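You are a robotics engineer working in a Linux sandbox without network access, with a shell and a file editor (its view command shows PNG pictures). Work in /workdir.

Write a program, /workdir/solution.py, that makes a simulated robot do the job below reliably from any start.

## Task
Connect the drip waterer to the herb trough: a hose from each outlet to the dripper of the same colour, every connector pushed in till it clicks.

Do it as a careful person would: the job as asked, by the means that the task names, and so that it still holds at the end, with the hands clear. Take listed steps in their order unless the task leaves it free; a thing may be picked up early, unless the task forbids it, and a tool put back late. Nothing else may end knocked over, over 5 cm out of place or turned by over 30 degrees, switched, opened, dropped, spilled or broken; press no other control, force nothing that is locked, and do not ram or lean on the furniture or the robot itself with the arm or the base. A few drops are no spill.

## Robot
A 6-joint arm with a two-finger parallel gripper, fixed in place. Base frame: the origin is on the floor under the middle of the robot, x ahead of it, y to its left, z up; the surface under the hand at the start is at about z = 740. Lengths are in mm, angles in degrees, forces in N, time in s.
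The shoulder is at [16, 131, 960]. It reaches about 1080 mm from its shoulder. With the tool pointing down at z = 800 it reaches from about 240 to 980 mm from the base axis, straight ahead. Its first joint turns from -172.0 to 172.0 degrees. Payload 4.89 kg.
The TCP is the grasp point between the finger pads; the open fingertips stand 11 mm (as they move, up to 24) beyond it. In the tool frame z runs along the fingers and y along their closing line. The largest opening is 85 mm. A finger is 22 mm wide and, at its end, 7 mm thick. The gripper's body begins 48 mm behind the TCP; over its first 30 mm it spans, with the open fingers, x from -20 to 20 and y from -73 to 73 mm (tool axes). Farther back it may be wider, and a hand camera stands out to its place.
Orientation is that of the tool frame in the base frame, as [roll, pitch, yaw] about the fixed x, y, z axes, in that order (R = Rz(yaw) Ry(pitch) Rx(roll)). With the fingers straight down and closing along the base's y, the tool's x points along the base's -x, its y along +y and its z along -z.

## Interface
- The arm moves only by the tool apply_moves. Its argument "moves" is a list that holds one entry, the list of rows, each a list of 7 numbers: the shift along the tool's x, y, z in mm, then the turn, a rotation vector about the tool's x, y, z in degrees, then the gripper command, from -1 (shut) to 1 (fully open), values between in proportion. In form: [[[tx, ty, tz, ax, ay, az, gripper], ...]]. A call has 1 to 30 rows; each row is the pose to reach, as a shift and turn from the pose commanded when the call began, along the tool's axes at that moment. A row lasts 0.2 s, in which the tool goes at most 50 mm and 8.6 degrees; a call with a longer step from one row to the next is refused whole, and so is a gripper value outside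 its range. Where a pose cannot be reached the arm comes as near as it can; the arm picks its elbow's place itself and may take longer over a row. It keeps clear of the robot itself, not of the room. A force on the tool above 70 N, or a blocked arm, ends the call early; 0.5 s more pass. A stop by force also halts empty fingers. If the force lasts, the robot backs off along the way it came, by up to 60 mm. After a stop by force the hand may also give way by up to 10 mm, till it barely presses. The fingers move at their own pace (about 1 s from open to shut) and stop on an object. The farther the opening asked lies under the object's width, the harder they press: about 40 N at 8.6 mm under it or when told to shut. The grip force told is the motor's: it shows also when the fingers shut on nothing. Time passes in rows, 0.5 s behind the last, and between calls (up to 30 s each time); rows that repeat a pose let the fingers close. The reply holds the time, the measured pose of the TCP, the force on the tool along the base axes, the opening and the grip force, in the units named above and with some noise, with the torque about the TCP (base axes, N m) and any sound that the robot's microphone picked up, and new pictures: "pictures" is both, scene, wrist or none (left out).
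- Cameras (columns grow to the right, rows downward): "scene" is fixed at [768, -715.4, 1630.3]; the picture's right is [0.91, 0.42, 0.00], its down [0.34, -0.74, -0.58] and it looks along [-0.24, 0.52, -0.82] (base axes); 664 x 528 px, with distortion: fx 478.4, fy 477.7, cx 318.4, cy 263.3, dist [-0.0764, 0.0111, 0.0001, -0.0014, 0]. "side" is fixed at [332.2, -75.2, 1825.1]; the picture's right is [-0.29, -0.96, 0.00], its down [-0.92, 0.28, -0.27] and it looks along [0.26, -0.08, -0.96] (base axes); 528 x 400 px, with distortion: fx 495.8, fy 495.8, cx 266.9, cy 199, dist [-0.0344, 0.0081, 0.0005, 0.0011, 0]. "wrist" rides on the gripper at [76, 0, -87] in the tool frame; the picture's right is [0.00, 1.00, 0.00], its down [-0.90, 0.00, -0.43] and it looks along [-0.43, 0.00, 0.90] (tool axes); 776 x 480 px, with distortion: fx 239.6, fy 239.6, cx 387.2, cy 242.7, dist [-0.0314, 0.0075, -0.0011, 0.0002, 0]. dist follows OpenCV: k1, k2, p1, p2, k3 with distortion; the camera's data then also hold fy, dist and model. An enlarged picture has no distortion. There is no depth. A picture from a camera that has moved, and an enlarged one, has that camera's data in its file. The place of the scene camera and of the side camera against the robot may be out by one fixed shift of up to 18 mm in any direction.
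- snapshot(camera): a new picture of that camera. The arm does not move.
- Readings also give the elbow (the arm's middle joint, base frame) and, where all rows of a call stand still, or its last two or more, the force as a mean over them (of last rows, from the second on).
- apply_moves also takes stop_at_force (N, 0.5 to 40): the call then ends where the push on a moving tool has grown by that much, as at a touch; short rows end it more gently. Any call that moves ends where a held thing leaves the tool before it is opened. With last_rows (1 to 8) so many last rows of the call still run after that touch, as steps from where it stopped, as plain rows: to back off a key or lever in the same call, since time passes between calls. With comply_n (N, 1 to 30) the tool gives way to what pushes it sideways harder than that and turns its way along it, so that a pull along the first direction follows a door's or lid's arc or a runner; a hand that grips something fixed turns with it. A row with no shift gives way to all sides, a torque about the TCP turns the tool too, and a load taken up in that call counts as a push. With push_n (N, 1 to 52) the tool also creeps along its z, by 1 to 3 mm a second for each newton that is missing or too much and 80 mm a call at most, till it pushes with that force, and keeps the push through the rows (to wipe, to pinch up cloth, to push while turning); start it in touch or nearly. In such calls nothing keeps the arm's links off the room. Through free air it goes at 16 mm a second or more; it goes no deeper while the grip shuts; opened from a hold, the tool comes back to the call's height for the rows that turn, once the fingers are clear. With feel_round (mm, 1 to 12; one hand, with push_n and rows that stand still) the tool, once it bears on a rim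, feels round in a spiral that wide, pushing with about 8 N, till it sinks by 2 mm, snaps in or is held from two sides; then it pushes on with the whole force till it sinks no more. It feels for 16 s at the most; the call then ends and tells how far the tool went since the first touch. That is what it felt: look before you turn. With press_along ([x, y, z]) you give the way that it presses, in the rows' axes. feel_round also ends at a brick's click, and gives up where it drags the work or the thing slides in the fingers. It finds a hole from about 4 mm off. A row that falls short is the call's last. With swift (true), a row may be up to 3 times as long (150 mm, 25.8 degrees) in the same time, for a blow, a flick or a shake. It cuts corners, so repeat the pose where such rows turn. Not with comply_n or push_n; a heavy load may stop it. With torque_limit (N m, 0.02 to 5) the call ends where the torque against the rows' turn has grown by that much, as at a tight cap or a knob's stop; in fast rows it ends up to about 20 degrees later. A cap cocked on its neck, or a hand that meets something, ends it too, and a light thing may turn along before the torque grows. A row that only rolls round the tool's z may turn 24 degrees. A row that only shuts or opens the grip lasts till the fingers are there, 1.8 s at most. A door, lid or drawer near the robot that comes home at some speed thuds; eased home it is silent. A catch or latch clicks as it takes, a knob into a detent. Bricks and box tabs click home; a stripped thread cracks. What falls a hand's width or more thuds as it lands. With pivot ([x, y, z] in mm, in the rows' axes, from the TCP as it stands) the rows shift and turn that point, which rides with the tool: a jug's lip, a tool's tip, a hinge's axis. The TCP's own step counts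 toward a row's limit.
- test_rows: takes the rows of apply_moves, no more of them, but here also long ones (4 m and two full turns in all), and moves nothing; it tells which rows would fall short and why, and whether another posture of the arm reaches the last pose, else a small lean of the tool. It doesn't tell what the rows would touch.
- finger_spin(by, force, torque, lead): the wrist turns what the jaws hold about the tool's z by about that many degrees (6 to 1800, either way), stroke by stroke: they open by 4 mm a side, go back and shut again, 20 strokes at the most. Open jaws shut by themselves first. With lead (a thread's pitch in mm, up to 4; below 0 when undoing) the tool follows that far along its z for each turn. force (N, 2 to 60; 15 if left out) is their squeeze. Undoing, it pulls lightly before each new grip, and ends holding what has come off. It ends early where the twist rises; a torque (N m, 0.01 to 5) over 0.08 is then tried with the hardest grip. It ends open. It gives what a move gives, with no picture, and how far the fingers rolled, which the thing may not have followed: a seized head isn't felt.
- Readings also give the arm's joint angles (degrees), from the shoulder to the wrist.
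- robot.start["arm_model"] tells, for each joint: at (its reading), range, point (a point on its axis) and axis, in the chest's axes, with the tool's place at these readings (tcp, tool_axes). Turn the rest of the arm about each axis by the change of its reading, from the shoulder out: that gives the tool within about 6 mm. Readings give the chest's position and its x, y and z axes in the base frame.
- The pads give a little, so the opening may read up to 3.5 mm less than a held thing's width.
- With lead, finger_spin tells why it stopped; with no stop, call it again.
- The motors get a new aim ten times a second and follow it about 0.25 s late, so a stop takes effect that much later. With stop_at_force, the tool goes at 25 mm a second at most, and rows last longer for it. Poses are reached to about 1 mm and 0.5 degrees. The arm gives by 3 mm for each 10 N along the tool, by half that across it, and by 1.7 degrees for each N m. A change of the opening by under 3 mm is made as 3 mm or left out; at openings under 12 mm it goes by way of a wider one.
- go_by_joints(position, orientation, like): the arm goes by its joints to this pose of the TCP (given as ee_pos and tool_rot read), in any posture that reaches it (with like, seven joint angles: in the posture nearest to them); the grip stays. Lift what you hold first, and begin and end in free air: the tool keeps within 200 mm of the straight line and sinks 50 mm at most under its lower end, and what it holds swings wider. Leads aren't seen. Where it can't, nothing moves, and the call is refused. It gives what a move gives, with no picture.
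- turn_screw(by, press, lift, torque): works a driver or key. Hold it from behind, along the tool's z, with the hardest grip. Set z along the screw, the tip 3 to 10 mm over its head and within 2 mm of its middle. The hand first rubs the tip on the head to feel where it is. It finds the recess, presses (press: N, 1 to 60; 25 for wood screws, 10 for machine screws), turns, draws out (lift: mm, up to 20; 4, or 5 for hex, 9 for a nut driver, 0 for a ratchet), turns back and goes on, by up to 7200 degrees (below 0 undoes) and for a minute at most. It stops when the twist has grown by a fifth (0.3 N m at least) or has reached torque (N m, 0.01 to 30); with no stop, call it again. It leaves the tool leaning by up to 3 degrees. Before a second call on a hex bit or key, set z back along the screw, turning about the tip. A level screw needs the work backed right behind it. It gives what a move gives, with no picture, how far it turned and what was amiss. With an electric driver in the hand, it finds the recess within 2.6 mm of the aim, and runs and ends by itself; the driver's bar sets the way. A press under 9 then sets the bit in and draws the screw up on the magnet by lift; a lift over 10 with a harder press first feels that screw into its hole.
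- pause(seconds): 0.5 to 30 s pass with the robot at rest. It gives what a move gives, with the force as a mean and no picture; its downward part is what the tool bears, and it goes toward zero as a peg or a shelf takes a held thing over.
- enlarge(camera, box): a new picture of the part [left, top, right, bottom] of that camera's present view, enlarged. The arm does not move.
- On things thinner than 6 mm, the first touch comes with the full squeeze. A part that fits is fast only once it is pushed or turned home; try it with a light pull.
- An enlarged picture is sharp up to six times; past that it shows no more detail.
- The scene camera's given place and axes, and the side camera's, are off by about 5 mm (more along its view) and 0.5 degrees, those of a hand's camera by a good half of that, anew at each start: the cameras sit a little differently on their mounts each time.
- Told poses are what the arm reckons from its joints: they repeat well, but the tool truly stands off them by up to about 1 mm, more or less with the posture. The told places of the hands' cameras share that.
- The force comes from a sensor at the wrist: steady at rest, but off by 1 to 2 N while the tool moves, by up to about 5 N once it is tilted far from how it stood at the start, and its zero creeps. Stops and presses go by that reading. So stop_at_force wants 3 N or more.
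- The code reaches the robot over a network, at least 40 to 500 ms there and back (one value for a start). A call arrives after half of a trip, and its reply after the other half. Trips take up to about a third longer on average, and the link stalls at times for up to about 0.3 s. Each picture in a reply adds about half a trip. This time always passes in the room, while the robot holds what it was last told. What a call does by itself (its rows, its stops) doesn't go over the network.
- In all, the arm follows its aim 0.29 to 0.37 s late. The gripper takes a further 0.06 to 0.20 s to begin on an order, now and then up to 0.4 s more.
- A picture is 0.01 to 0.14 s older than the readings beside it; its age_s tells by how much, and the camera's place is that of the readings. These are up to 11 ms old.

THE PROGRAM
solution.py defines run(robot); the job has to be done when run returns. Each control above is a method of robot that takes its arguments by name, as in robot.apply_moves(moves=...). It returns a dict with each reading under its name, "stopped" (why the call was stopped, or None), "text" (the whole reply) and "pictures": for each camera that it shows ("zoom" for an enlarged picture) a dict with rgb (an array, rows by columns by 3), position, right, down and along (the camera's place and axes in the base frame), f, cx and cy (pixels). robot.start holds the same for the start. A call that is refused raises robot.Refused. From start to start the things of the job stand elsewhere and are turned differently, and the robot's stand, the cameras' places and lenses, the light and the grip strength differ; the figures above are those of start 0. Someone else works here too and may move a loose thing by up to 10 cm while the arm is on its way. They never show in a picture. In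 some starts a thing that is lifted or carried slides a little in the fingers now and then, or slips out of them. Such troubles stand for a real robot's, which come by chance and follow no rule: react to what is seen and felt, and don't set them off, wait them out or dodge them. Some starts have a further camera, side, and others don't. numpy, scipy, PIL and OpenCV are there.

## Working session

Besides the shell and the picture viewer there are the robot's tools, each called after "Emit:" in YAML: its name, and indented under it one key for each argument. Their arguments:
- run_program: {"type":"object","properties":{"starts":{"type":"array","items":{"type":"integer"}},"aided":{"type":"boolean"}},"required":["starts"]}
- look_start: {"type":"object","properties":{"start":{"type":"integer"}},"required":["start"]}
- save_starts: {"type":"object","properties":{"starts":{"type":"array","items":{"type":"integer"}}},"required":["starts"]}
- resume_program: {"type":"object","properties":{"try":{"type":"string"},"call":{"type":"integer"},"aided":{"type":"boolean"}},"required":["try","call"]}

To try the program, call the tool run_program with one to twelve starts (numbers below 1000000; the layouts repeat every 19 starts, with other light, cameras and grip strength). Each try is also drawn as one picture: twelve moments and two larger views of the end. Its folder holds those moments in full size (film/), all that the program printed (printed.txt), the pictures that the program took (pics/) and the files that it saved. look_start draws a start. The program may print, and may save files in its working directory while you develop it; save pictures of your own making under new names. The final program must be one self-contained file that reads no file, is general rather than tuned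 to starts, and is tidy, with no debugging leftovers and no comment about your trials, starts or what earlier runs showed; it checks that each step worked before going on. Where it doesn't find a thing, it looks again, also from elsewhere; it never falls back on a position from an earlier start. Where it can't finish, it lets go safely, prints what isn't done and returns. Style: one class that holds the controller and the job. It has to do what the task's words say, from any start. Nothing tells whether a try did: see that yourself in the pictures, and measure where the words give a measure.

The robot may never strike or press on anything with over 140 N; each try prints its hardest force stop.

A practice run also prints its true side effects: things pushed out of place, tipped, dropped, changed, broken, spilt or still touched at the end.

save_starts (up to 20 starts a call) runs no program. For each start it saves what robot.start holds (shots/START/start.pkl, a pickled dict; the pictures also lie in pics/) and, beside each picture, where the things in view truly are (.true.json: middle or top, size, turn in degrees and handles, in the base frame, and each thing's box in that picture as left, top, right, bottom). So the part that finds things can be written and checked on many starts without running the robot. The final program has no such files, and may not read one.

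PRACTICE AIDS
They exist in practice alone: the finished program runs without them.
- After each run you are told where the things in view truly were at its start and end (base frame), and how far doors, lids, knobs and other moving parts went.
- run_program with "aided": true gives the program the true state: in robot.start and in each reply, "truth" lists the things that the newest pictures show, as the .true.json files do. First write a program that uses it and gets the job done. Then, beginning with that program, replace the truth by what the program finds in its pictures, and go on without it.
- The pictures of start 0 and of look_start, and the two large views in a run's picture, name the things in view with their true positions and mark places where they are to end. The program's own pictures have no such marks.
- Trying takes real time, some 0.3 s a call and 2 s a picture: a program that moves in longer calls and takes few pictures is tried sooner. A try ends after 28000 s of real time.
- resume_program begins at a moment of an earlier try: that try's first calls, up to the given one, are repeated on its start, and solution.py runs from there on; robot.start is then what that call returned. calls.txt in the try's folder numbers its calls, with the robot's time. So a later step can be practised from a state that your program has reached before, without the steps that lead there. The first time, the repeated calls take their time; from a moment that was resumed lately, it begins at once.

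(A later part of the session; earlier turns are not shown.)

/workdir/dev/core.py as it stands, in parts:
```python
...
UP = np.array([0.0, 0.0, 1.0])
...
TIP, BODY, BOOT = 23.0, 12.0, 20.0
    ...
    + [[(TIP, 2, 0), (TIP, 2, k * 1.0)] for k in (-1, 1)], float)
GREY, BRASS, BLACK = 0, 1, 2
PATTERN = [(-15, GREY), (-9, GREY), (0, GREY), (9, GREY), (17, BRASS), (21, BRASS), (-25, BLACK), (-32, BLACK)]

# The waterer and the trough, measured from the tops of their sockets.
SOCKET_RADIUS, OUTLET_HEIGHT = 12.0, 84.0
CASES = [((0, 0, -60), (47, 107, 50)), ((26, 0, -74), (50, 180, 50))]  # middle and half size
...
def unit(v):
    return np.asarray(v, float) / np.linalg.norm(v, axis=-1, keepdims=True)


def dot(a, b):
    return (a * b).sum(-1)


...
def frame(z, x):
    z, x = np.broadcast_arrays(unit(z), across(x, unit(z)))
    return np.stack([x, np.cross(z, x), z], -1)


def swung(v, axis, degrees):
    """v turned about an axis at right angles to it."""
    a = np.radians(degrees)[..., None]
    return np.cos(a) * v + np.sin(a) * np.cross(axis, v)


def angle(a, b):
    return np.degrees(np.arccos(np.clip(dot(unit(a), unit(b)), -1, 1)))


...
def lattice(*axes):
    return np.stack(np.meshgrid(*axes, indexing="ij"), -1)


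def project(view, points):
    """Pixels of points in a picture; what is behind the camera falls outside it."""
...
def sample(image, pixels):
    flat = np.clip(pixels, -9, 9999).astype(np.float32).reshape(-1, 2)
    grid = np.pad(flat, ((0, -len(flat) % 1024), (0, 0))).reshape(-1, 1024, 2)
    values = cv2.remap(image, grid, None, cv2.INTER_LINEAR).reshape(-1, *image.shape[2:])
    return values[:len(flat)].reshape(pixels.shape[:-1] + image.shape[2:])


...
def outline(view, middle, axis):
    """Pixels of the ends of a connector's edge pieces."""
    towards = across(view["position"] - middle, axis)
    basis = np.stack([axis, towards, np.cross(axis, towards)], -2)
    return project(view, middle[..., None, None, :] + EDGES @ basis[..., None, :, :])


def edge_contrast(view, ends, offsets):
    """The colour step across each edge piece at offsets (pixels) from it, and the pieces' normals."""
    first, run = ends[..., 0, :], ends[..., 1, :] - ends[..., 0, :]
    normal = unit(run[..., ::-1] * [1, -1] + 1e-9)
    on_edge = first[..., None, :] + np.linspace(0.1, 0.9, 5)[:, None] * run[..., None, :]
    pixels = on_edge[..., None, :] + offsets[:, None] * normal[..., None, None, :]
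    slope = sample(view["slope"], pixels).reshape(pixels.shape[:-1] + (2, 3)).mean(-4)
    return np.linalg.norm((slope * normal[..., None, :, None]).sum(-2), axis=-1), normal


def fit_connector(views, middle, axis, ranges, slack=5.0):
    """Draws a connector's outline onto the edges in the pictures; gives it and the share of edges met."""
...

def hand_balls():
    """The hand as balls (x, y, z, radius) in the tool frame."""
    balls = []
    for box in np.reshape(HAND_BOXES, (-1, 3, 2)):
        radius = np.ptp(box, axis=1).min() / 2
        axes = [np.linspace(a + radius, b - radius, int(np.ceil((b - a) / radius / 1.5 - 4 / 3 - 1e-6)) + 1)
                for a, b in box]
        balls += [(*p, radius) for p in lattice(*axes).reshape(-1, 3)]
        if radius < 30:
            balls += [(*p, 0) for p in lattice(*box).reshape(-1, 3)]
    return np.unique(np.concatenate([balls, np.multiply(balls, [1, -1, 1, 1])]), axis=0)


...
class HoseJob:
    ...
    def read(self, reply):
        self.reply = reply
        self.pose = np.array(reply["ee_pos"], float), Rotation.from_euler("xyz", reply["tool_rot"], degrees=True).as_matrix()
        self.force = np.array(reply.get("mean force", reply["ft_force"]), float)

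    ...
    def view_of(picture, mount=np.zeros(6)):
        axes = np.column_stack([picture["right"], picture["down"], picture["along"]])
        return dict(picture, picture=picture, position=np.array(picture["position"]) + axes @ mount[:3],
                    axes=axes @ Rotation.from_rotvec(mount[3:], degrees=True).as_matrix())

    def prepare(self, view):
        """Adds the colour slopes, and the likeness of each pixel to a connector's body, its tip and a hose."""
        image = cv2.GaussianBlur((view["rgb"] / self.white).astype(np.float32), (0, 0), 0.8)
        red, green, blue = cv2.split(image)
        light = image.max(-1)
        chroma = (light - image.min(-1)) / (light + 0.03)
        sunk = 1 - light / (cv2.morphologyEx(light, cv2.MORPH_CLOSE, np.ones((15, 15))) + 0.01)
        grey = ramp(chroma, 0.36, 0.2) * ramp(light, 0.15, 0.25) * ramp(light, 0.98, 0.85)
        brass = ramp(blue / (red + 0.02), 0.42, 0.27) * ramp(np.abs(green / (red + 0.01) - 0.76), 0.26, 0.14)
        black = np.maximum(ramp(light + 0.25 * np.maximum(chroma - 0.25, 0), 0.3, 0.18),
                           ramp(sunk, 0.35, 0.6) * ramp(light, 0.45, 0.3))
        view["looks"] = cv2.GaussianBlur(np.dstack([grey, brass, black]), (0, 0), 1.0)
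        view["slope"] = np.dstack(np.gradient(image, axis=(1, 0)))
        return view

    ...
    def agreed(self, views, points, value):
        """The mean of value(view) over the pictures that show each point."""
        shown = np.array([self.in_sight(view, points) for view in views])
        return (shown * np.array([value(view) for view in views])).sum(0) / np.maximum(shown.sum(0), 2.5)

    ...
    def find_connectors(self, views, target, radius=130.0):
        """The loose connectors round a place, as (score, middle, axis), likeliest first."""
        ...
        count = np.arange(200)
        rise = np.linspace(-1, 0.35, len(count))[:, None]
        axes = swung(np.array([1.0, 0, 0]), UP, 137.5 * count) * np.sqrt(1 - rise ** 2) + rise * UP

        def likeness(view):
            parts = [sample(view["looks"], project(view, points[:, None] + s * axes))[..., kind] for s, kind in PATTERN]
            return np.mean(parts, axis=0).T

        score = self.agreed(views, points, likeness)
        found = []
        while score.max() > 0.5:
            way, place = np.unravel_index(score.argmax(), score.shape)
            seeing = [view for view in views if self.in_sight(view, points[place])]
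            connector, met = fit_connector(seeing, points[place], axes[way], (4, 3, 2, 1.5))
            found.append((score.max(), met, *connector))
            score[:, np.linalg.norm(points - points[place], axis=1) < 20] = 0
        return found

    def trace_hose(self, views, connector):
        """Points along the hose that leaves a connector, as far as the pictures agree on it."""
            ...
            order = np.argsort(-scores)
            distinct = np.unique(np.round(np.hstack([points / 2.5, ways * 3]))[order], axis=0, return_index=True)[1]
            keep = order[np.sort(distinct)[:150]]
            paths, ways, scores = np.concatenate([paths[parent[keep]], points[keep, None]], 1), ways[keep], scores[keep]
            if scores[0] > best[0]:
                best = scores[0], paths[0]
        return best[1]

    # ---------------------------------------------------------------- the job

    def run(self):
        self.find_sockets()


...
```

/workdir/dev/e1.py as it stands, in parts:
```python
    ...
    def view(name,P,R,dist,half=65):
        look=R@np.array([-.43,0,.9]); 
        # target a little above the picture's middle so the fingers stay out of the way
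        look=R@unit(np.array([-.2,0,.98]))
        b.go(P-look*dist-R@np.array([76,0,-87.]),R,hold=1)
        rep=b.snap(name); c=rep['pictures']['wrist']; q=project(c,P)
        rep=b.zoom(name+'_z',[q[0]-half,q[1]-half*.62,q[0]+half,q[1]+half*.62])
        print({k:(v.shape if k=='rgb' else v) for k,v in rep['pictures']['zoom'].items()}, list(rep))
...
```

```bash
cd /workdir; cat runs/007_start{2,7,9,12}/log.txt | cut -c1-200
python - <<'E'
s=open('dev/core.py').read()
s=s.replace("score = self.agreed(views, points, likeness)","score = self.agreed(views, points[None], likeness)")
open('dev/core.py','w').write(s)
E
cat > dev/off.py <<'E'
exec(open('/workdir/dev/core.py').read())
import pickle,time,glob,sys
np.set_printoptions(precision=1, suppress=True, linewidth=220); Z=UP
L=pickle.load(open('/workdir/dev/layouts.pkl','rb'))
def board(run):
    W,u,v=L[int(run.rstrip('/').split('start')[-1])%19]
    return W,u,v,(lambda P:np.stack([(P-W)@u,(P-W)@v,P[...,2]],-1)),(lambda a:np.stack([a@u,a@v,a[...,2]],-1))
def load(run,name):
    d,kw=pickle.load(open(f'{run}/{name}.pkl','rb')); j=HoseJob.__new__(HoseJob); vars(j).update(d); j.balls=hand_balls(); return j,kw
def pic(run,j,i):
    d=pickle.load(open(f'{run}/p{i:03d}.pkl','rb')); d['rgb']=cv2.imdecode(d['rgb'],1); return j.prepare(j.view_of(d,j.mount))
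def draw(view,conns=(),hoses=(),looks=False):
    im=(view['looks'][...,::-1][...,[0,2,1]]*255).astype(np.uint8).copy() if looks else view['rgb'][...,::-1].copy()
    for m,a in conns:
        for p,q in outline(view,m,a): cv2.line(im,tuple(np.int32(np.clip(p,-2000,3000)*16)),tuple(np.int32(np.clip(q,-2000,3000)*16)),(255,0,255),1,cv2.LINE_AA,4)
    for k,h in enumerate(hoses):
        for p in project(view,h): cv2.circle(im,tuple(np.int32(np.clip(p,-99,3000))),1,[(0,255,255),(255,255,0),(0,0,255),(0,255,0),(255,128,255),(255,255,255)][k%6],-1)
    return im
def show(ims,cols=3,width=1500):
    w=width//cols; h=int(w*.62); out=[]
    for im in ims:
        s=min(w/im.shape[1],h/im.shape[0]); r=cv2.resize(im,None,fx=s,fy=s,interpolation=cv2.INTER_AREA); o=np.zeros((h,w,3),np.uint8); o[:r.shape[0],:r.shape[1]]=r[:h,:w]; out.append(o)
    while len(out)%cols: out.append(out[0]*0)
    cv2.imwrite('/tmp/m.png',np.vstack([np.hstack(out[i:i+cols]) for i in range(0,len(out),cols)]))
E
cat > /tmp/a.py <<'E'
exec(open('/workdir/dev/off.py').read())
for s in (2,7,9,12):
    run=f'runs/007_start{s}'; W,u,v,bo,bd=board(run); j,kw=load(run,'sv0'); wide=[pic(run,j,i) for i in kw['wide']]; close=[pic(run,j,i) for i in kw['close']]
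    t=time.time(); cs=j.find_connectors(close,kw['T']); print(s,'t',time.time()-t); hs=[]
    for sc,met,m,a in cs:
        h=j.trace_hose(wide,(m,a)); hs.append(h); print(round(sc,2),round(met,2),bo(m),100*bd(a),'hose',len(h)*6-6,bo(h[-1]))
    print('t',time.time()-t)
    if s==2: show([draw(c,[x[2:] for x in cs]) for c in close]+[draw(close[1],looks=True)]+[draw(c,(),hs) for c in wide]+[draw(wide[1],looks=True)])
E
python /tmp/a.py
```

```text
cpu 5.311223032 mount [0.36, -1.73, -4.19, -0.0, 0.16, -0.04]
[[   0.3    0.4    0.4    0.5    0.5  161.4  161.3  161.6  161.3  161.5]
 [ -80.2  -40.2   -0.2   39.8   79.8   -0.4 -140.3  139.7  -70.4   69.6]
 [ 835.9  835.8  835.8  835.7  835.7  838.   838.3  837.8  838.1  837.9]]
cpu 4.9543294300000005 mount [-0.05, -0.52, 4.64, -0.01, -0.02, -0.19]
[[   0.8    0.7    0.7    0.7    0.6  161.6  161.8  161.5  161.7  161.5]
 [ -79.8  -39.8    0.2   40.2   80.2    0.3 -139.6  140.2  -69.7   70.2]
 [ 836.3  836.3  836.4  836.4  836.4  838.8  838.6  838.7  838.7  838.7]]
   #42 t52.5 p [ 259.9  355.7 1147. ] F [-0.2, 0.1, 0.1] w 85.2 q [ 52 -16   0 107  99 108  35] ["out of reach, approached as far as the arm can: row 8 (row 8: the arm would meet the robot's body; sho
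cpu 4.526864293999999 mount [0.45, -0.19, -1.92, 0.02, -0.17, -0.28]
[[   0.3    0.2    0.1    0.    -0.1  161.   161.3  160.6  161.1  160.8]
 [ -80.3  -40.3   -0.4   39.6   79.5    0.  -139.7  139.9  -69.9   69.9]
 [ 836.8  836.7  836.7  836.6  836.6  839.2  839.3  839.   839.2  839. ]]
cpu 5.072957078 mount [-1.66, 0.11, -2.94, -0.17, -0.07, 0.1]
[[  -0.1   -0.1   -0.2   -0.2   -0.2  160.9  160.8  160.9  160.7  160.9]
 [  79.3   39.3   -0.7  -40.7  -80.7   69.2  -70.9  139.3 -140.9   -0.9]
 [ 835.7  835.7  835.8  835.8  835.8  837.9  837.9  837.9  838.   837.9]]
   #42 t55.5 p [ 352.2  334.3 1118.9] F [0.2, 1.3, -0.1] w 85.1 q [ 40 -19   0 120 128 106 138] ["out of reach, approached as far as the arm can: row 10 (row 10: the arm would meet the robot's body; s
2 t 3.599905014038086
0.9 0.89 [-27.5 365.1 757.4] [-100.     0.5   -0.3] hose 402 [ -1.7 405.6 755.2]
0.87 0.78 [-27.6 244.7 758. ] [-100.     0.6   -1.1] hose 402 [ -1.3 204.8 755.9]
0.85 0.84 [-27.7 204.9 757.7] [-100.     0.2   -0.1] hose 402 [ -3.5 245.  757.5]
0.85 0.9 [-27.1 405.4 756.4] [-100.    -0.5    3. ] hose 402 [ -1.8 364.7 756.7]
0.84 0.95 [-27.4 284.8 757.9] [-99.9   0.    3.3] hose 402 [ -3.5 324.9 756.5]
0.83 0.88 [-27.5 324.9 757.7] [-100.     0.5   -0.7] hose 402 [ -0.5 285.3 756.4]
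0.67 0.55 [-24.9 326.4 743.2] [-84.4   0.4 -53.6] hose 402 [ -1.8 285.1 755.4]
0.64 0.52 [-26.8 286.3 740.4] [-88.2  10.2 -46.1] hose 402 [ -2.3 325.3 756.5]
0.63 0.52 [-21.6 244.1 738.2] [-64.5  -2.3 -76.4] hose 408 [ -5.3 205.4 759.3]
0.58 0.56 [ -4.  364.4 759.7] [-97.6   3.8  21.6] hose 384 [ -5.3 404.4 759.5]
0.55 0.55 [ -6.6 242.5 750.7] [-97.9  -6.   19.7] hose 384 [ -5.2 205.3 758. ]
0.55 0.52 [-18.9 374.4 741. ] [-70.5  30.9 -63.9] hose 402 [ -4.7 404.3 759.1]
0.52 0.62 [ -5.  327.4 754.7] [-98.5   9.2  14.9] hose 384 [ -5.  284.6 760.4]
0.52 0.64 [-30.3 397.4 770.6] [-80.4  27.5 -52.7] hose 6 [ -9.4 390.2 784.3]
0.52 0.57 [-25.6 361.8 771.9] [-92.8   0.8 -37.2] hose 408 [ -0.4 404.8 756.7]
0.51 0.51 [-15.4 414.4 741.2] [-50.6  37.8 -77.5] hose 402 [ -1.5 365.6 755.9]
0.5 0.42 [ 29.7 110.5 785.5] [-10.1  -6.3 -99.3] hose 6 [ 32.4 112.2 811.3]
t 17.91814398765564
7 t 2.696589231491089
0.94 0.93 [-27.4 205.4 758.2] [-100.     0.5    0.6] hose 402 [ -3.2 245.8 758.7]
0.93 0.89 [-27.5 245.6 758. ] [-100.    -0.3    1.6] hose 402 [ -4.3 205.6 759.4]
0.93 0.86 [-27.7 285.7 757.9] [-100.    -0.2    2. ] hose 402 [ -4.7 325.3 758.4]
0.92 0.89 [-27.6 325.9 758. ] [-100.    -0.7    1.9] hose 402 [ -4.5 285.6 758.8]
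0.91 0.8 [-27.9 366.4 757.4] [-100.    -1.7    1.6] hose 402 [ -3.2 405.3 758.4]
0.57 0.64 [-20.8 373.9 742.5] [-78.4  20.9 -58.5] hose 402 [ -5.2 405.1 759.2]
0.56 0.63 [-25.3 282.4 737.3] [-76.9 -20.5 -60.5] hose 408 [ -4.2 325.4 760.2]
0.55 0.59 [-27.7 242.4 739. ] [-76.2 -14.8 -63. ] hose 408 [ -4.  205.9 758.8]
0.55 0.62 [-26.4 334.3 739.7] [-75.5  20.  -62.4] hose 408 [ -4.7 285.4 759.1]
0.55 0.65 [-19.3 203.  740.9] [-53.7 -11.8 -83.5] hose 408 [ -5.5 245.7 760.1]
0.5 0.65 [-22.9 281.4 819.3] [-98.7   0.4  15.9] hose 96 [ 92.4 282.6 815.8]
t 12.353330135345459
9 t 3.011725902557373
0.87 0.68 [-26.9 205.4 759.9] [-99.3   8.4  -7.8] hose 402 [ -2.1 245.  757.3]
0.86 0.67 [-26.9 325.6 755.9] [-98.3   2.9 -18.3] hose 402 [ -4.8 284.9 759.7]
0.86 0.76 [-27.7 404.2 758.7] [-99.8  -2.1  -6. ] hose 402 [ -4.7 365.  758.6]
0.86 0.83 [-28.  364.9 758.8] [-100.     0.1   -0. ] hose 402 [ -4.2 404.6 759.9]
0.85 0.87 [-27.7 284.9 759. ] [-100.     0.    -0.7] hose 402 [ -3.8 325.2 759. ]
0.84 0.93 [-27.6 245.  759. ] [-100.    -0.5   -0.8] hose 402 [ -3.4 205.4 758.5]
0.66 0.55 [-19.3 415.9 738.9] [-56.3  31.3 -76.5] hose 402 [ -4.4 364.8 759.2]
0.57 0.57 [-33.4 396.2 770.7] [-63.9  33.1 -69.4] hose 378 [ -6.5 364.6 759.4]
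0.56 0.54 [-29.2 246.1 739.1] [-88.1  12.8 -45.5] hose 408 [ -3.1 205.2 757.1]
0.55 0.64 [-26.3 201.3 739.6] [-73.6 -25.2 -62.9] hose 402 [ -0.5 245.5 757.4]
0.54 0.64 [ -8.  365.2 761.9] [-97.8  -1.2  20.7] hose 384 [ -5.8 404.2 759.9]
0.53 0.58 [-31.5 289.8 777.1] [-63.9 -29.1 -71.2] hose 432 [ -3.4 325.3 757.8]
0.51 0.59 [-20.2 374.5 741.2] [-72.9  26.4 -63.2] hose 396 [ -1.7 405.8 755.1]
0.51 0.63 [ -7.4 284.7 763.2] [-99.3   0.8  12. ] hose 384 [ -4.8 325.1 759.4]
0.51 0.61 [-34.3 365.8 773.6] [-55.  -17.1 -81.7] hose 432 [  5.2 406.2 754.5]
t 17.641239881515503
12 t 3.626513957977295
0.87 0.64 [-29.2 362.3 761. ] [-96.2 -10.4  25.3] hose 402 [ -4.2 404.1 758.4]
0.87 0.75 [-28.4 203.7 758.1] [-99.9  -1.5  -4.1] hose 402 [ -3.7 244.2 758.3]
0.85 0.75 [-28.6 323.5 759.4] [-99.6  -3.7   8.3] hose 402 [ -4.8 284.4 759.2]
0.85 0.84 [-28.4 243.9 758. ] [-99.9  -2.1  -3.5] hose 402 [ -4.1 204.9 759. ]
0.83 0.69 [-26.5 283.5 760.9] [-98.   -2.6  19.9] hose 402 [ -7.2 324.3 757.1]
0.66 0.63 [-21.1 282.8 746. ] [-71.2  -4.  -70.1] hose 402 [ -5.4 323.7 759.6]
0.64 0.61 [-24.1 365.3 745. ] [-78.6   7.7 -61.4] hose 402 [ -4.8 403.5 759.1]
0.62 0.6 [-20.7 323.2 742.9] [-66.8  -7.7 -74.1] hose 402 [ -4.4 284.4 757.8]
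0.6 0.62 [-31.7 206.6 773.6] [-76.  -12.7 -63.7] hose 432 [ 10.3 244.6 756.2]
0.58 0.58 [-30.5 245.4 772.9] [-76.   -7.2 -64.6] hose 432 [  2.7 204.3 756.3]
0.55 0.65 [ -9.  322.8 760.6] [-97.9 -15.9  13.1] hose 384 [ -5.5 284.3 760.2]
0.54 0.55 [ -9.1 361.7 763.7] [-88.4 -16.5  43.7] hose 384 [ -3.5 403.9 758.3]
0.51 0.55 [-22.2 390.2 771.2] [-84.  -40.7  35.9] hose 402 [ -4.2 364.  758.1]
t 15.579580783843994
```

View /tmp/m.png

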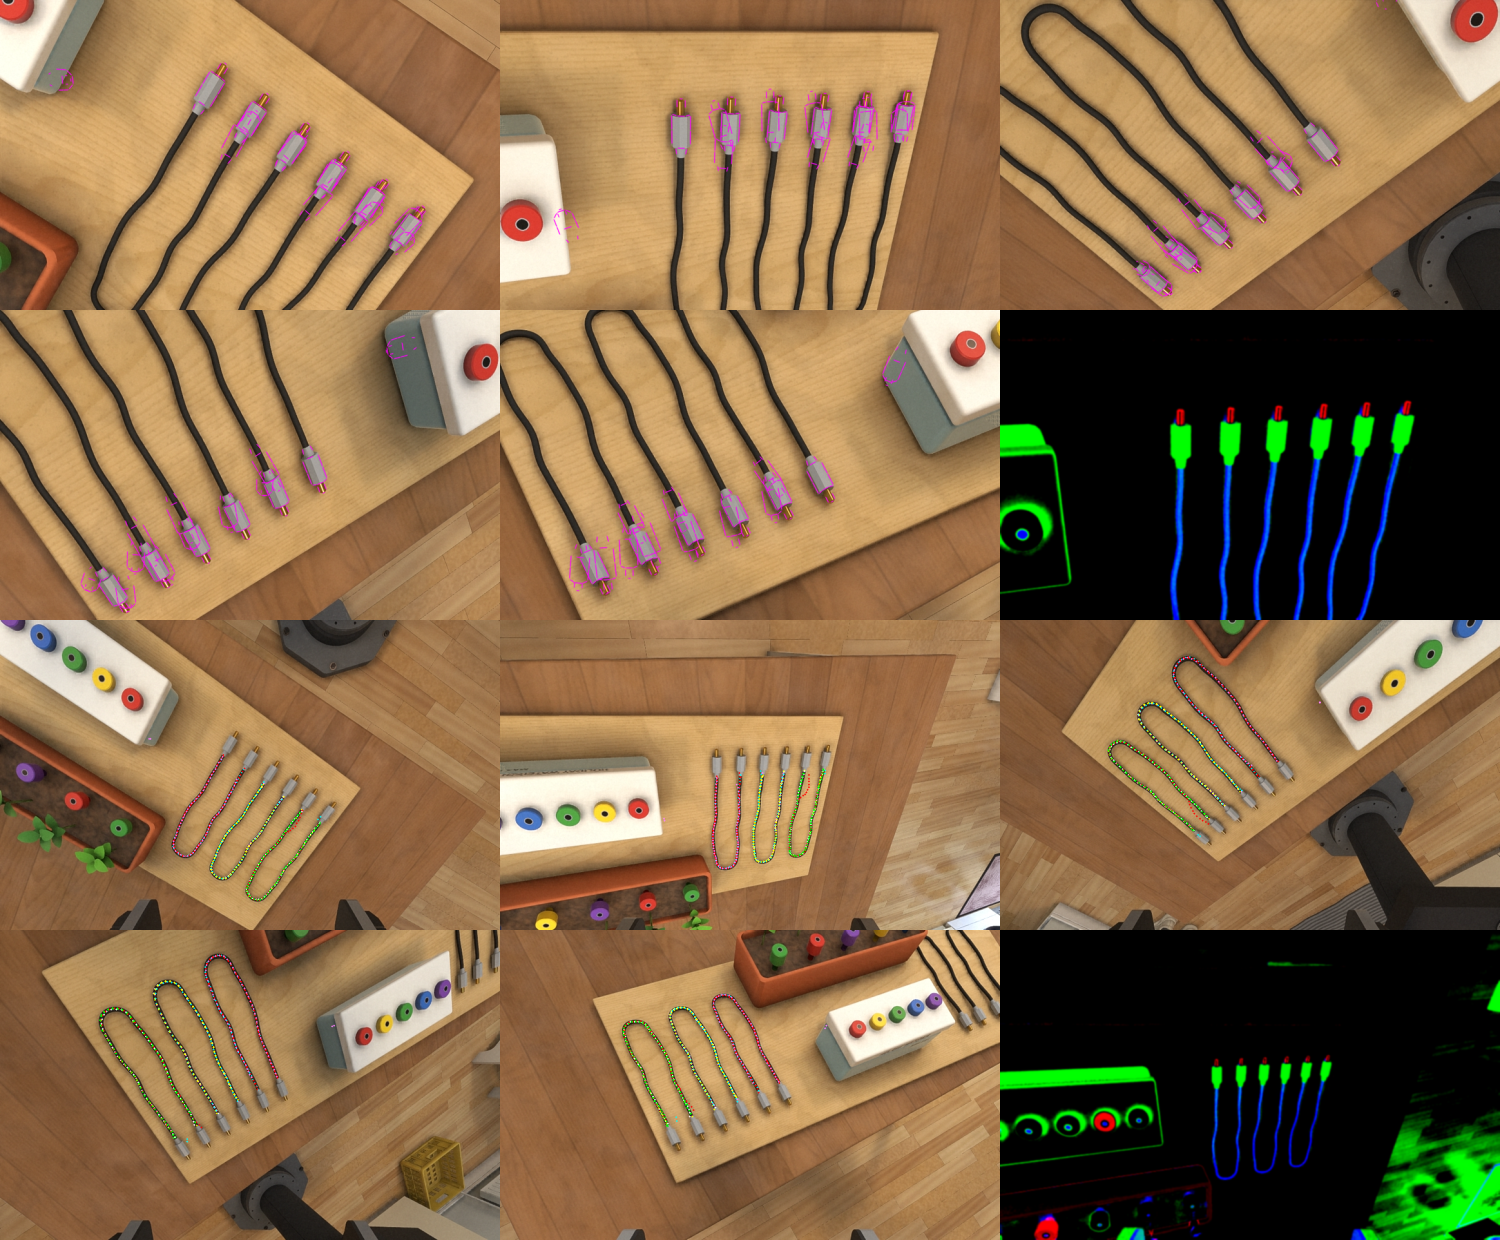

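```bash
cd /workdir; cat >> dev/off.py <<'E'
def crop(view,conns,half=32,size=300,looks=False,lines=True):
    m=conns[0][0]; q=project(view,m); k=size/(2*half*view['f']/np.linalg.norm(m-view['position']))
    M=np.array([[k,0,size/2-k*q[0]],[0,k,size/2-k*q[1]]])
    src=(view['looks'][...,[2,0,1]]*255).astype(np.uint8) if looks else view['rgb'][...,::-1].copy()
    im=cv2.warpAffine(src,M,(size,size),flags=cv2.INTER_CUBIC)
    for n,(m,a) in enumerate(conns if lines else []):
        for p,r in outline(view,m,a)*k+M[:,2]: cv2.line(im,tuple(np.int32(p*16)),tuple(np.int32(r*16)),[(255,0,255),(0,255,0),(255,255,0)][n%3],1,cv2.LINE_AA,4)
    return im
E
cat > /tmp/a.py <<'E'
exec(open('/workdir/dev/off.py').read())
rows=[]
for s,vv in ((12,364),(12,284),(9,325),(7,245)):
    run=f'runs/007_start{s}'; W,u,v,bo,bd=board(run); j,kw=load(run,'sv0'); close=[pic(run,j,i) for i in kw['close']]
    c0=(W-27.7*u+vv*v+8*Z,-u); c,met=fit_connector(close,*c0,(1.5,1.5,1)); print(bo(c[0]),100*bd(c[1]),met)
    rows.append(np.hstack([crop(x,[c]) for x in close]))
cv2.imwrite('/tmp/m.png',np.vstack(rows))
E
python /tmp/a.py
```

```text
[-27.6 363.9 758.3] [-99.9  -0.2  -4.4] 0.5545454545454546
[-27.8 283.9 758. ] [-100.    -0.7   -2.3] 0.6636363636363637
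[-27.8 324.7 759. ] [-100.     0.8   -0.6] 0.7181818181818181
[-27.5 245.6 758. ] [-100.    -0.4    2. ] 0.7545454545454545
```

View /tmp/m.png

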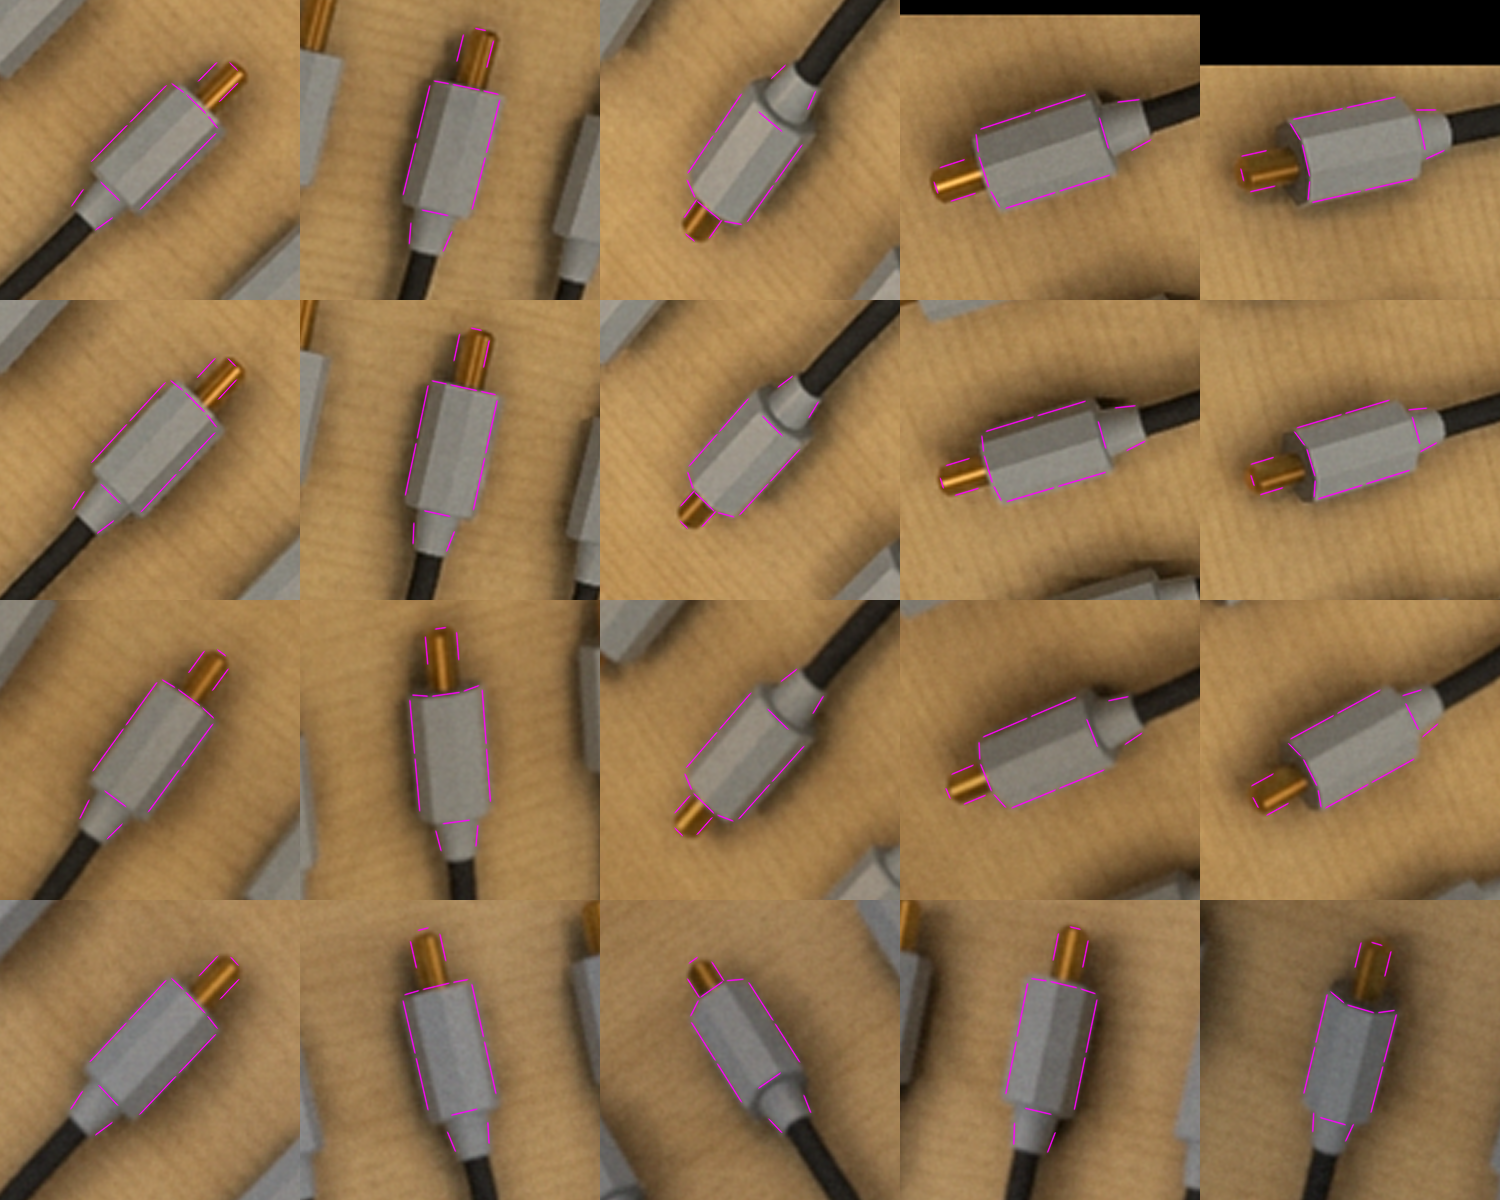

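```bash
cd /workdir; python - <<'E'
s=open('dev/core.py').read()
a=s.index("def edge_contrast("); b=s.index("def hand_balls(")
new='''def edge_contrast(image, ends, offsets):
    """The image's step across each edge piece at offsets (pixels) from it, and the pieces' normals."""
    first, run = ends[..., 0, :], ends[..., 1, :] - ends[..., 0, :]
    normal = unit(run[..., ::-1] * [1, -1] + 1e-9)
    on_edge = first[..., None, :] + np.linspace(0.1, 0.9, 5)[:, None] * run[..., None, :]
    pixels = on_edge[..., None, :] + offsets[:, None] * normal[..., None, None, :]
    step = sample(image, pixels + normal[..., None, None, :]) - sample(image, pixels - normal[..., None, None, :])
    return np.linalg.norm(step.mean(-3), axis=-1), normal


def fit_connector(views, middle, axis, rounds):
    """Draws a connector's outline onto the edges in the pictures; gives it and the share of edges met.

    Each round names the image to use and how far (mm) to seek. Each of several pictures may be a little off.
    """
    basis = frame(axis, UP + [0.3, 0.2, 0])[:, :2]
    scales = [view["f"] / np.linalg.norm(middle - view["position"]) for view in views]
    priors = np.append(np.full(5, 0.02), np.full(2 * len(views), 0.5))

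    def connector(x):
        return middle + x[:3], unit(axis + basis @ x[3:5] / BOOT)

    def outlines(x):
        return [outline(v, *connector(x)) + off * k for v, off, k in zip(views, x[5:].reshape(-1, 2), scales)]

    def gaps(x):
        return dot(np.mean(outlines(x), 2) - places, normals) / np.reshape(scales, (-1, 1))

    x, steps = np.zeros(len(priors)), np.linspace(-1, 1, 41)
    for image, reach in rounds:
        marks = []
        for view, ends, scale in zip(views, outlines(x), scales):
            contrast, normal = edge_contrast(view[image], ends, steps * reach * scale)
            crest = contrast == ndimage.maximum_filter1d(contrast, 3, axis=1)
            crest[:, [0, -1]] = False
            best = (crest * np.sqrt(contrast) * np.exp(-0.5 * steps ** 2)).argmax(1)
            found = (crest * contrast)[np.arange(len(best)), best]
            marks.append((ends.mean(1) + normal * steps[best, None] * reach * scale, normal, found / (found + FAINT[image])))
        places, normals, weights = map(np.array, zip(*marks))
        x = optimize.least_squares(lambda x: np.append(gaps(x) * weights, x * priors), x, loss="cauchy", f_scale=reach / 4).x
    return connector(x), np.mean((np.abs(gaps(x)) < reach / 2) & (weights > 0.25))


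'''
s=s[:a]+new+s[b:]
s=s.replace('''GREY, BRASS, BLACK = 0, 1, 2
''','''FAINT = {"looks": 0.2, "colour": 0.03}  # the step at which an edge counts half
GREY, BRASS, BLACK = 0, 1, 2
''')
s=s.replace('''        view["slope"] = np.dstack(np.gradient(image, axis=(1, 0)))
''','''        view["colour"] = image
''')
s=s.replace("fit_connector(seeing, points[place], axes[way], (4, 3, 2, 1.5))",'fit_connector(seeing, points[place], axes[way], FAR_FIT)')
s=s.replace('''GREY, BRASS, BLACK = 0, 1, 2
''','''FAR_FIT = [("looks", 5), ("looks", 4), ("looks", 3), ("looks", 2), ("colour", 1.2), ("colour", 1.2)]
GREY, BRASS, BLACK = 0, 1, 2
''')
s=s.replace("while score.max() > 0.5:","while score.max() > 0.6:")
s=s.replace("OUTLET_HEIGHT = 12.0, 84.0","OUTLET_HEIGHT = 12.0, 85.0")
open('dev/core.py','w').write(s)
E
cat > /tmp/a.py <<'E'
exec(open('/workdir/dev/off.py').read())
rng=np.random.default_rng(0)
for s in (2,7,9,12):
    run=f'runs/007_start{s}'; W,u,v,bo,bd=board(run); j,kw=load(run,'sv0'); close=[pic(run,j,i) for i in kw['close']]; res=[]; t=time.time()
    for vv in (204,244,284,324,364):
      for k in range(4):
        c0=(W-27.7*u+vv*v+8*Z+rng.normal(0,2,3),unit(-u+rng.normal(0,.2,3))); c,met=fit_connector(close,*c0,FAR_FIT); res.append([*(bo(c[0])-[0,vv,0]),*np.degrees(bd(c[1])[1:]),100*met])
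    res=np.array(res); print(s,res.mean(0),res.std(0),np.abs(res-np.median(res,0)).max(0),time.time()-t)
E
python /tmp/a.py
```

```text
2 [-27.3   0.9 757.8   0.2  -0.6  90.1] [0.1 0.1 0.3 0.2 0.3 1.9] [0.3 0.2 0.6 0.4 0.7 5.5] 6.2711262702941895
7 [-27.3   1.6 758.4  -0.8  -3.9  89.7] [ 0.3  0.3  1.4  2.4 10.6 11.7] [ 1.1  1.   6.5 10.4 45.7 35. ] 9.365076303482056
9 [-27.6   0.8 758.9   0.   -0.8  86.3] [0.3 0.2 0.1 0.3 1.9 4. ] [ 0.9  0.7  0.4  0.9  8.7 13.6] 6.237704515457153
12 [-27.7   0.1 758.4  -0.3  -0.7  86.6] [ 1.4  0.3  1.   3.1  2.6 10.4] [ 5.7  0.8  4.  12.9  8.3 41.4] 7.8802995681762695
```

```bash
cd /workdir; grep -n "FAR_FIT\|FAINT\|def fit_connector" dev/core.py; cat > /tmp/a.py <<'E'
exec(open('/workdir/dev/off.py').read())
for s in (2,7,9,12):
    run=f'runs/007_start{s}'; W,u,v,bo,bd=board(run); j,kw=load(run,'sv0'); close=[pic(run,j,i) for i in kw['close']]
    t=time.time(); cs=j.find_connectors(close,kw['T']); print(s,'t',round(time.time()-t,1))
    for sc,met,m,a in cs: print('  ',round(sc,2),round(met,2),bo(m),np.degrees(bd(a))[1:])
FIX=pickle.load(open('dev/fix.pkl','rb'))
for s in (1,10,14):
    run=f'runs/006_start{s}'; W,u,v,bo,bd=board(run); j,_=load('runs/007_start2','sv0'); j.mount=FIX[s]*[1,1,0,1,1,1]; j.white=np.array({1:[210,191,171],10:[210,205,190],14:[194,185,168]}[s],float)
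    j.sockets=np.array([[W+85*Z+k*40*v for k in range(-2,3)],[W+87*Z+160*u+k*70*v for k in range(-2,3)]]); j.top=835
    ds=[pickle.load(open(f,'rb')) for f in sorted(glob.glob(run+'/b?.pkl'))]; views=[j.prepare(j.view_of(d['pictures']['zoom'],j.mount)) for d in ds]
    tr=[t for t in ds[1]['truth'] if t['name']=='hose connector' and t['tilt']<80]; print(s,[(bo(np.array(t['centre'])),t['tilt']) for t in tr])
    for sc,met,m,a in j.find_connectors(views,W+120*v): print('  ',round(sc,2),round(met,2),bo(m+1.5*a),bd(a)*100,angle(a,-Z).round(1))
E
python /tmp/a.py
```

```text
40:FAINT = {"looks": 0.2, "colour": 0.03}  # the step at which an edge counts half
41:FAR_FIT = [("looks", 5), ("looks", 4), ("looks", 3), ("looks", 2), ("colour", 1.2), ("colour", 1.2)]
165:def fit_connector(views, middle, axis, rounds):
192:            marks.append((ends.mean(1) + normal * steps[best, None] * reach * scale, normal, found / (found + FAINT[image])))
527:            connector, met = fit_connector(seeing, points[place], axes[way], FAR_FIT)
2 t 8.2
   0.9 0.94 [-27.3 365.1 757.4] [ 0.3 -0.3]
   0.89 0.88 [-27.4 244.9 757.8] [-0.1 -0.3]
   0.86 0.94 [-27.5 205.  757.6] [0.  0.1]
   0.85 0.85 [-26.9 405.6 755.9] [-0.   1.2]
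   0.84 0.86 [-27.1 284.7 758.1] [ 0.6 -1.6]
   0.83 0.91 [-27.3 324.9 757.7] [ 0.4 -0.7]
   0.63 0.54 [-27.8 286.3 736.1] [  4.6 -42.1]
   0.62 0.45 [-23.7 247.  753.4] [  2.7 -47.5]
7 t 5.1
   0.95 0.97 [-27.3 205.5 758.2] [ 0.1 -0.4]
   0.94 0.97 [-27.4 245.6 758.1] [-0.  -0.1]
   0.94 0.97 [-27.3 285.7 758.1] [ 0.1 -0.2]
   0.92 0.95 [-27.4 325.8 758.1] [ 0.  -0.3]
   0.92 0.9 [-27.4 366.  758.1] [-0.1 -0.4]
9 t 6.5
   0.86 0.89 [-27.9 324.7 758.9] [0.2 0. ]
   0.86 0.9 [-27.9 364.8 758.8] [-0.  -0.1]
   0.85 0.88 [-27.4 205.  759.1] [-0.1 -0.6]
   0.85 0.85 [-27.9 405.  758.6] [-0.  -0.4]
   0.85 0.84 [-27.2 285.  760.3] [ 0.5 -1.3]
   0.84 0.87 [-27.6 244.9 759. ] [-0.  -0.5]
   0.7 0.73 [-29.7 413.5 745.9] [  3.  -10.2]
   0.63 0.65 [-23.8 286.7 751.9] [  2.8 -31.9]
   0.62 0.56 [-23.9 241.1 751.3] [ -9.1 -28.2]
12 t 7.2
   0.88 0.9 [-28.  364.2 758.3] [0.2 0.2]
   0.86 0.9 [-28.  324.1 758.1] [0.1 0.3]
   0.85 0.92 [-28.3 204.3 758.3] [ 0.5 -0.3]
   0.84 0.95 [-28.2 244.2 758.3] [ 0.1 -0.1]
   0.83 0.89 [-28.2 284.5 758.1] [ 0.2 -0.1]
   0.65 0.63 [-20.9 283.1 747.9] [ -2.8 -43. ]
   0.63 0.57 [-23.1 365.6 749.8] [  4.3 -36.3]
   0.62 0.95 [-28.2 244.2 758.3] [ 0.1 -0.2]
   0.6 0.66 [-21.3 204.1 756.7] [ -3.8 -25.9]
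1 [(array([  1.1,  79.9, 845. ]), 1), (array([ 34.1, 116.1, 768. ]), 37)]
   0.95 0.94 [ 33.5 117.5 770. ] [-49.1  35.  -79.8] 37.1
   0.75 0.73 [ -0.4  79.5 847.9] [  -0.1    0.4 -100. ] 0.3
   0.73 0.58 [ 21.2 118.8 789.2] [-87.3  40.9 -26.5] 74.6
   0.67 0.65 [ -6.3  19.2 830.4] [ 9.7 73.8 66.7] 131.9
   0.63 0.53 [ 10.7 115.2 808. ] [-96.1  20.2  19.1] 101.0
   0.63 0.68 [-22.9 281.8 763.6] [-91.2 -29.3  28.8] 106.7
   0.62 0.68 [ -1.2  57.5 825.9] [-46.9 -86.7  16.9] 99.7
   0.62 0.95 [ 33.7 117.4 769.8] [-49.1  34.8 -79.9] 37.0
10 [(array([-96.9, 122.9, 762. ]), 9), (array([  0.3,  39.7, 845. ]), 1)]
   0.66 0.36 [-48.2  55.7 768.8] [-39.   81.1  43.6] 115.8
   0.65 0.36 [-50.1  -3.8 771.2] [ -6.2 -99.5   7.4] 94.2
   0.64 0.36 [-55.5  40.  807.9] [-41.6  90.1 -12.5] 82.8
   0.63 0.32 [-54.7  63.8 794.6] [-26.4  64.9 -71.3] 44.5
   0.62 0.56 [-54.1  18.4 823.1] [-17.1 -93.4  31.4] 108.3
   0.62 0.62 [-66.4  14.9 836. ] [-21.2  89.6  39.1] 113.0
   0.62 0.5 [-48.1  18.5 797.2] [-44.5 -89.5  -3.3] 88.1
   0.61 0.61 [-51.4   3.7 816.3] [-21.1  97.4  -8.3] 85.2
   0.61 0.44 [-47.6  72.5 813.2] [-29.6  95.2   8.3] 94.8
   0.61 0.47 [-64.1  64.3 827. ] [-43.4  90.   -4.8] 87.3
14 [(array([  0.6,  79. , 845. ]), 1), (array([ 34.1, 116.2, 768. ]), 36)]
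   0.88 0.89 [ 34.3 115.2 769.4] [-49.2  33.8 -80.2] 36.6
   0.74 0.86 [  0.9  79.2 844.6] [   0.8   -2.  -100. ] 1.3
   0.71 0.55 [ 17.5 115.2 789.8] [-96.   28.1  -1. ] 89.4
   0.69 0.66 [-22.2 279.7 759.5] [-98.2 -14.2  12.8] 97.3
   0.63 0.55 [ 11.4 113.8 805.2] [-94.4  32.8   4. ] 92.3
   0.62 0.56 [ -5.1  20.4 822.7] [22.2 81.7 53.3] 122.2
```

```bash
cd /workdir; python - <<'E'
s=open('dev/core.py').read()
s=s.replace('''GREY, BRASS, BLACK = 0, 1, 2
''','''NEAR_FIT = [("colour", 1.2), ("colour", 0.8), ("colour", 0.5), ("colour", 0.5)]
GREY, BRASS, BLACK = 0, 1, 2
''',1)
s=s.replace('''    # ---------------------------------------------------------------- the job
''','''    def fit_held(self, view, held):
        """Finds the connector between the fingers, where it may have slid or tilted; gives it in the tool frame."""
        (position, turn), sideways = self.pose, self.pose[1][:, 1]
        middle, axis = position + turn @ (held[0] * [1, 0, 1]), turn @ unit(held[1] * [1, 0, 1])
        tries = lattice(np.arange(-9, 9.1, 0.5), np.arange(-9, 9.1, 3), np.arange(-24, 25, 3)).reshape(-1, 3)
        middles = middle + tries[:, :2] @ [axis, np.cross(sideways, axis)]
        axes = swung(axis, sideways, tries[:, 2])
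        scale = view["f"] / np.linalg.norm(middle - view["position"])
        contrast = edge_contrast(cv2.GaussianBlur(view["colour"], (0, 0), 0.35 * scale), outline(view, middles, axes), np.zeros(1))[0]
        score = (contrast / (contrast + FAINT["colour"])).mean((1, 2)) - 0.02 * np.linalg.norm(tries / [9, 9, 24], axis=1)
        fits = []
        for _ in range(4):
            best = score.argmax()
            fits.append(fit_connector([view], middles[best], axes[best], NEAR_FIT))
            score[np.abs((tries - tries[best]) / [1.5, 4, 5]).max(1) < 1] = 0
        (middle, axis), met = max(fits, key=lambda fit: fit[1])
        return ((middle - position) @ turn, axis @ turn), met

    # ---------------------------------------------------------------- the job
''')
open('dev/core.py','w').write(s)
E
cat > /tmp/a.py <<'E'
exec(open('/workdir/dev/off.py').read())
np.set_printoptions(precision=2)
FIX=pickle.load(open('dev/fix.pkl','rb')); rng=np.random.default_rng(1); ims=[]
for s,sp in ((1,40.7),(3,39.9),(10,39.4),(14,39.4)):
    run=f'runs/006_start{s}'; j,_=load('runs/007_start2','sv0'); j.mount=FIX[s]+[0,0,(sp/40-1)*330,0,0,0]; j.white=np.array([200,190,175.])
    for n in ('h0','h1'):
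        d=pickle.load(open(f'{run}/{n}.pkl','rb')); j.pose=d['_p'],d['_R']; view=j.prepare(j.view_of(d['pictures']['zoom'],j.mount))
        t=np.radians(40); ax=np.array([np.sin(t),0,np.cos(t)]); nn=np.array([-np.cos(t),0,np.sin(t)]); mid=np.array([0,0,24])+2.9*nn
        out=[]
        for k in range(4):
            g=(mid+(k>0)*rng.uniform(-5,5,3),swung(ax,np.array([0,1.,0]),np.array((k>0)*rng.uniform(-15,15))))
            t0=time.time(); (m,a),met=j.fit_held(view,g); out.append([*(m+TIP*a),np.degrees(np.arctan2(a[0],a[2])),np.degrees(a[1]),met])
            if k==0: ims.append(crop(view,[(j.pose[0]+j.pose[1]@m,j.pose[1]@a)],half=24,size=375))
        out=np.array(out); print(s,n,out[0],'exp',mid+23*ax,'spread',np.ptp(out,axis=0),round(time.time()-t0,1))
cv2.imwrite('/tmp/m.png',np.vstack([np.hstack(ims[:4]),np.hstack(ims[4:])]))
E
python /tmp/a.py
```

```text
1 h0 [13.62  0.1  44.09 43.6  -0.99  0.91] exp [12.56  0.   43.48] spread [0.09 0.06 0.19 0.19 0.37 0.  ] 0.5
1 h1 [12.45  0.28 42.33 44.16 -0.79  0.82] exp [12.56  0.   43.48] spread [0.3  0.01 0.1  1.65 0.05 0.05] 0.4
3 h0 [12.85 -0.6  44.06 40.5  -1.93  0.91] exp [12.56  0.   43.48] spread [0.03 0.01 0.08 0.1  0.05 0.  ] 0.3
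3 h1 [13.23 -0.11 44.66 49.66 -0.2   0.77] exp [12.56  0.   43.48] spread [1.08 0.08 3.79 6.   0.81 0.09] 0.5
10 h0 [15.12 -0.21 46.24 40.69 -0.67  0.82] exp [12.56  0.   43.48] spread [0.32 0.01 0.67 0.06 0.03 0.05] 0.4
10 h1 [14.89 -0.04 44.29 44.67 -0.29  0.86] exp [12.56  0.   43.48] spread [2.35 0.02 5.21 1.69 0.65 0.  ] 0.4
14 h0 [13.87 -0.58 44.76 40.92 -0.82  0.91] exp [12.56  0.   43.48] spread [2.32 0.09 5.01 2.2  0.56 0.05] 0.3
14 h1 [12.07  0.22 45.32 41.03 -0.32  0.82] exp [12.56  0.   43.48] spread [ 1.7   0.03  0.89 10.74  0.56  0.  ] 0.3
```

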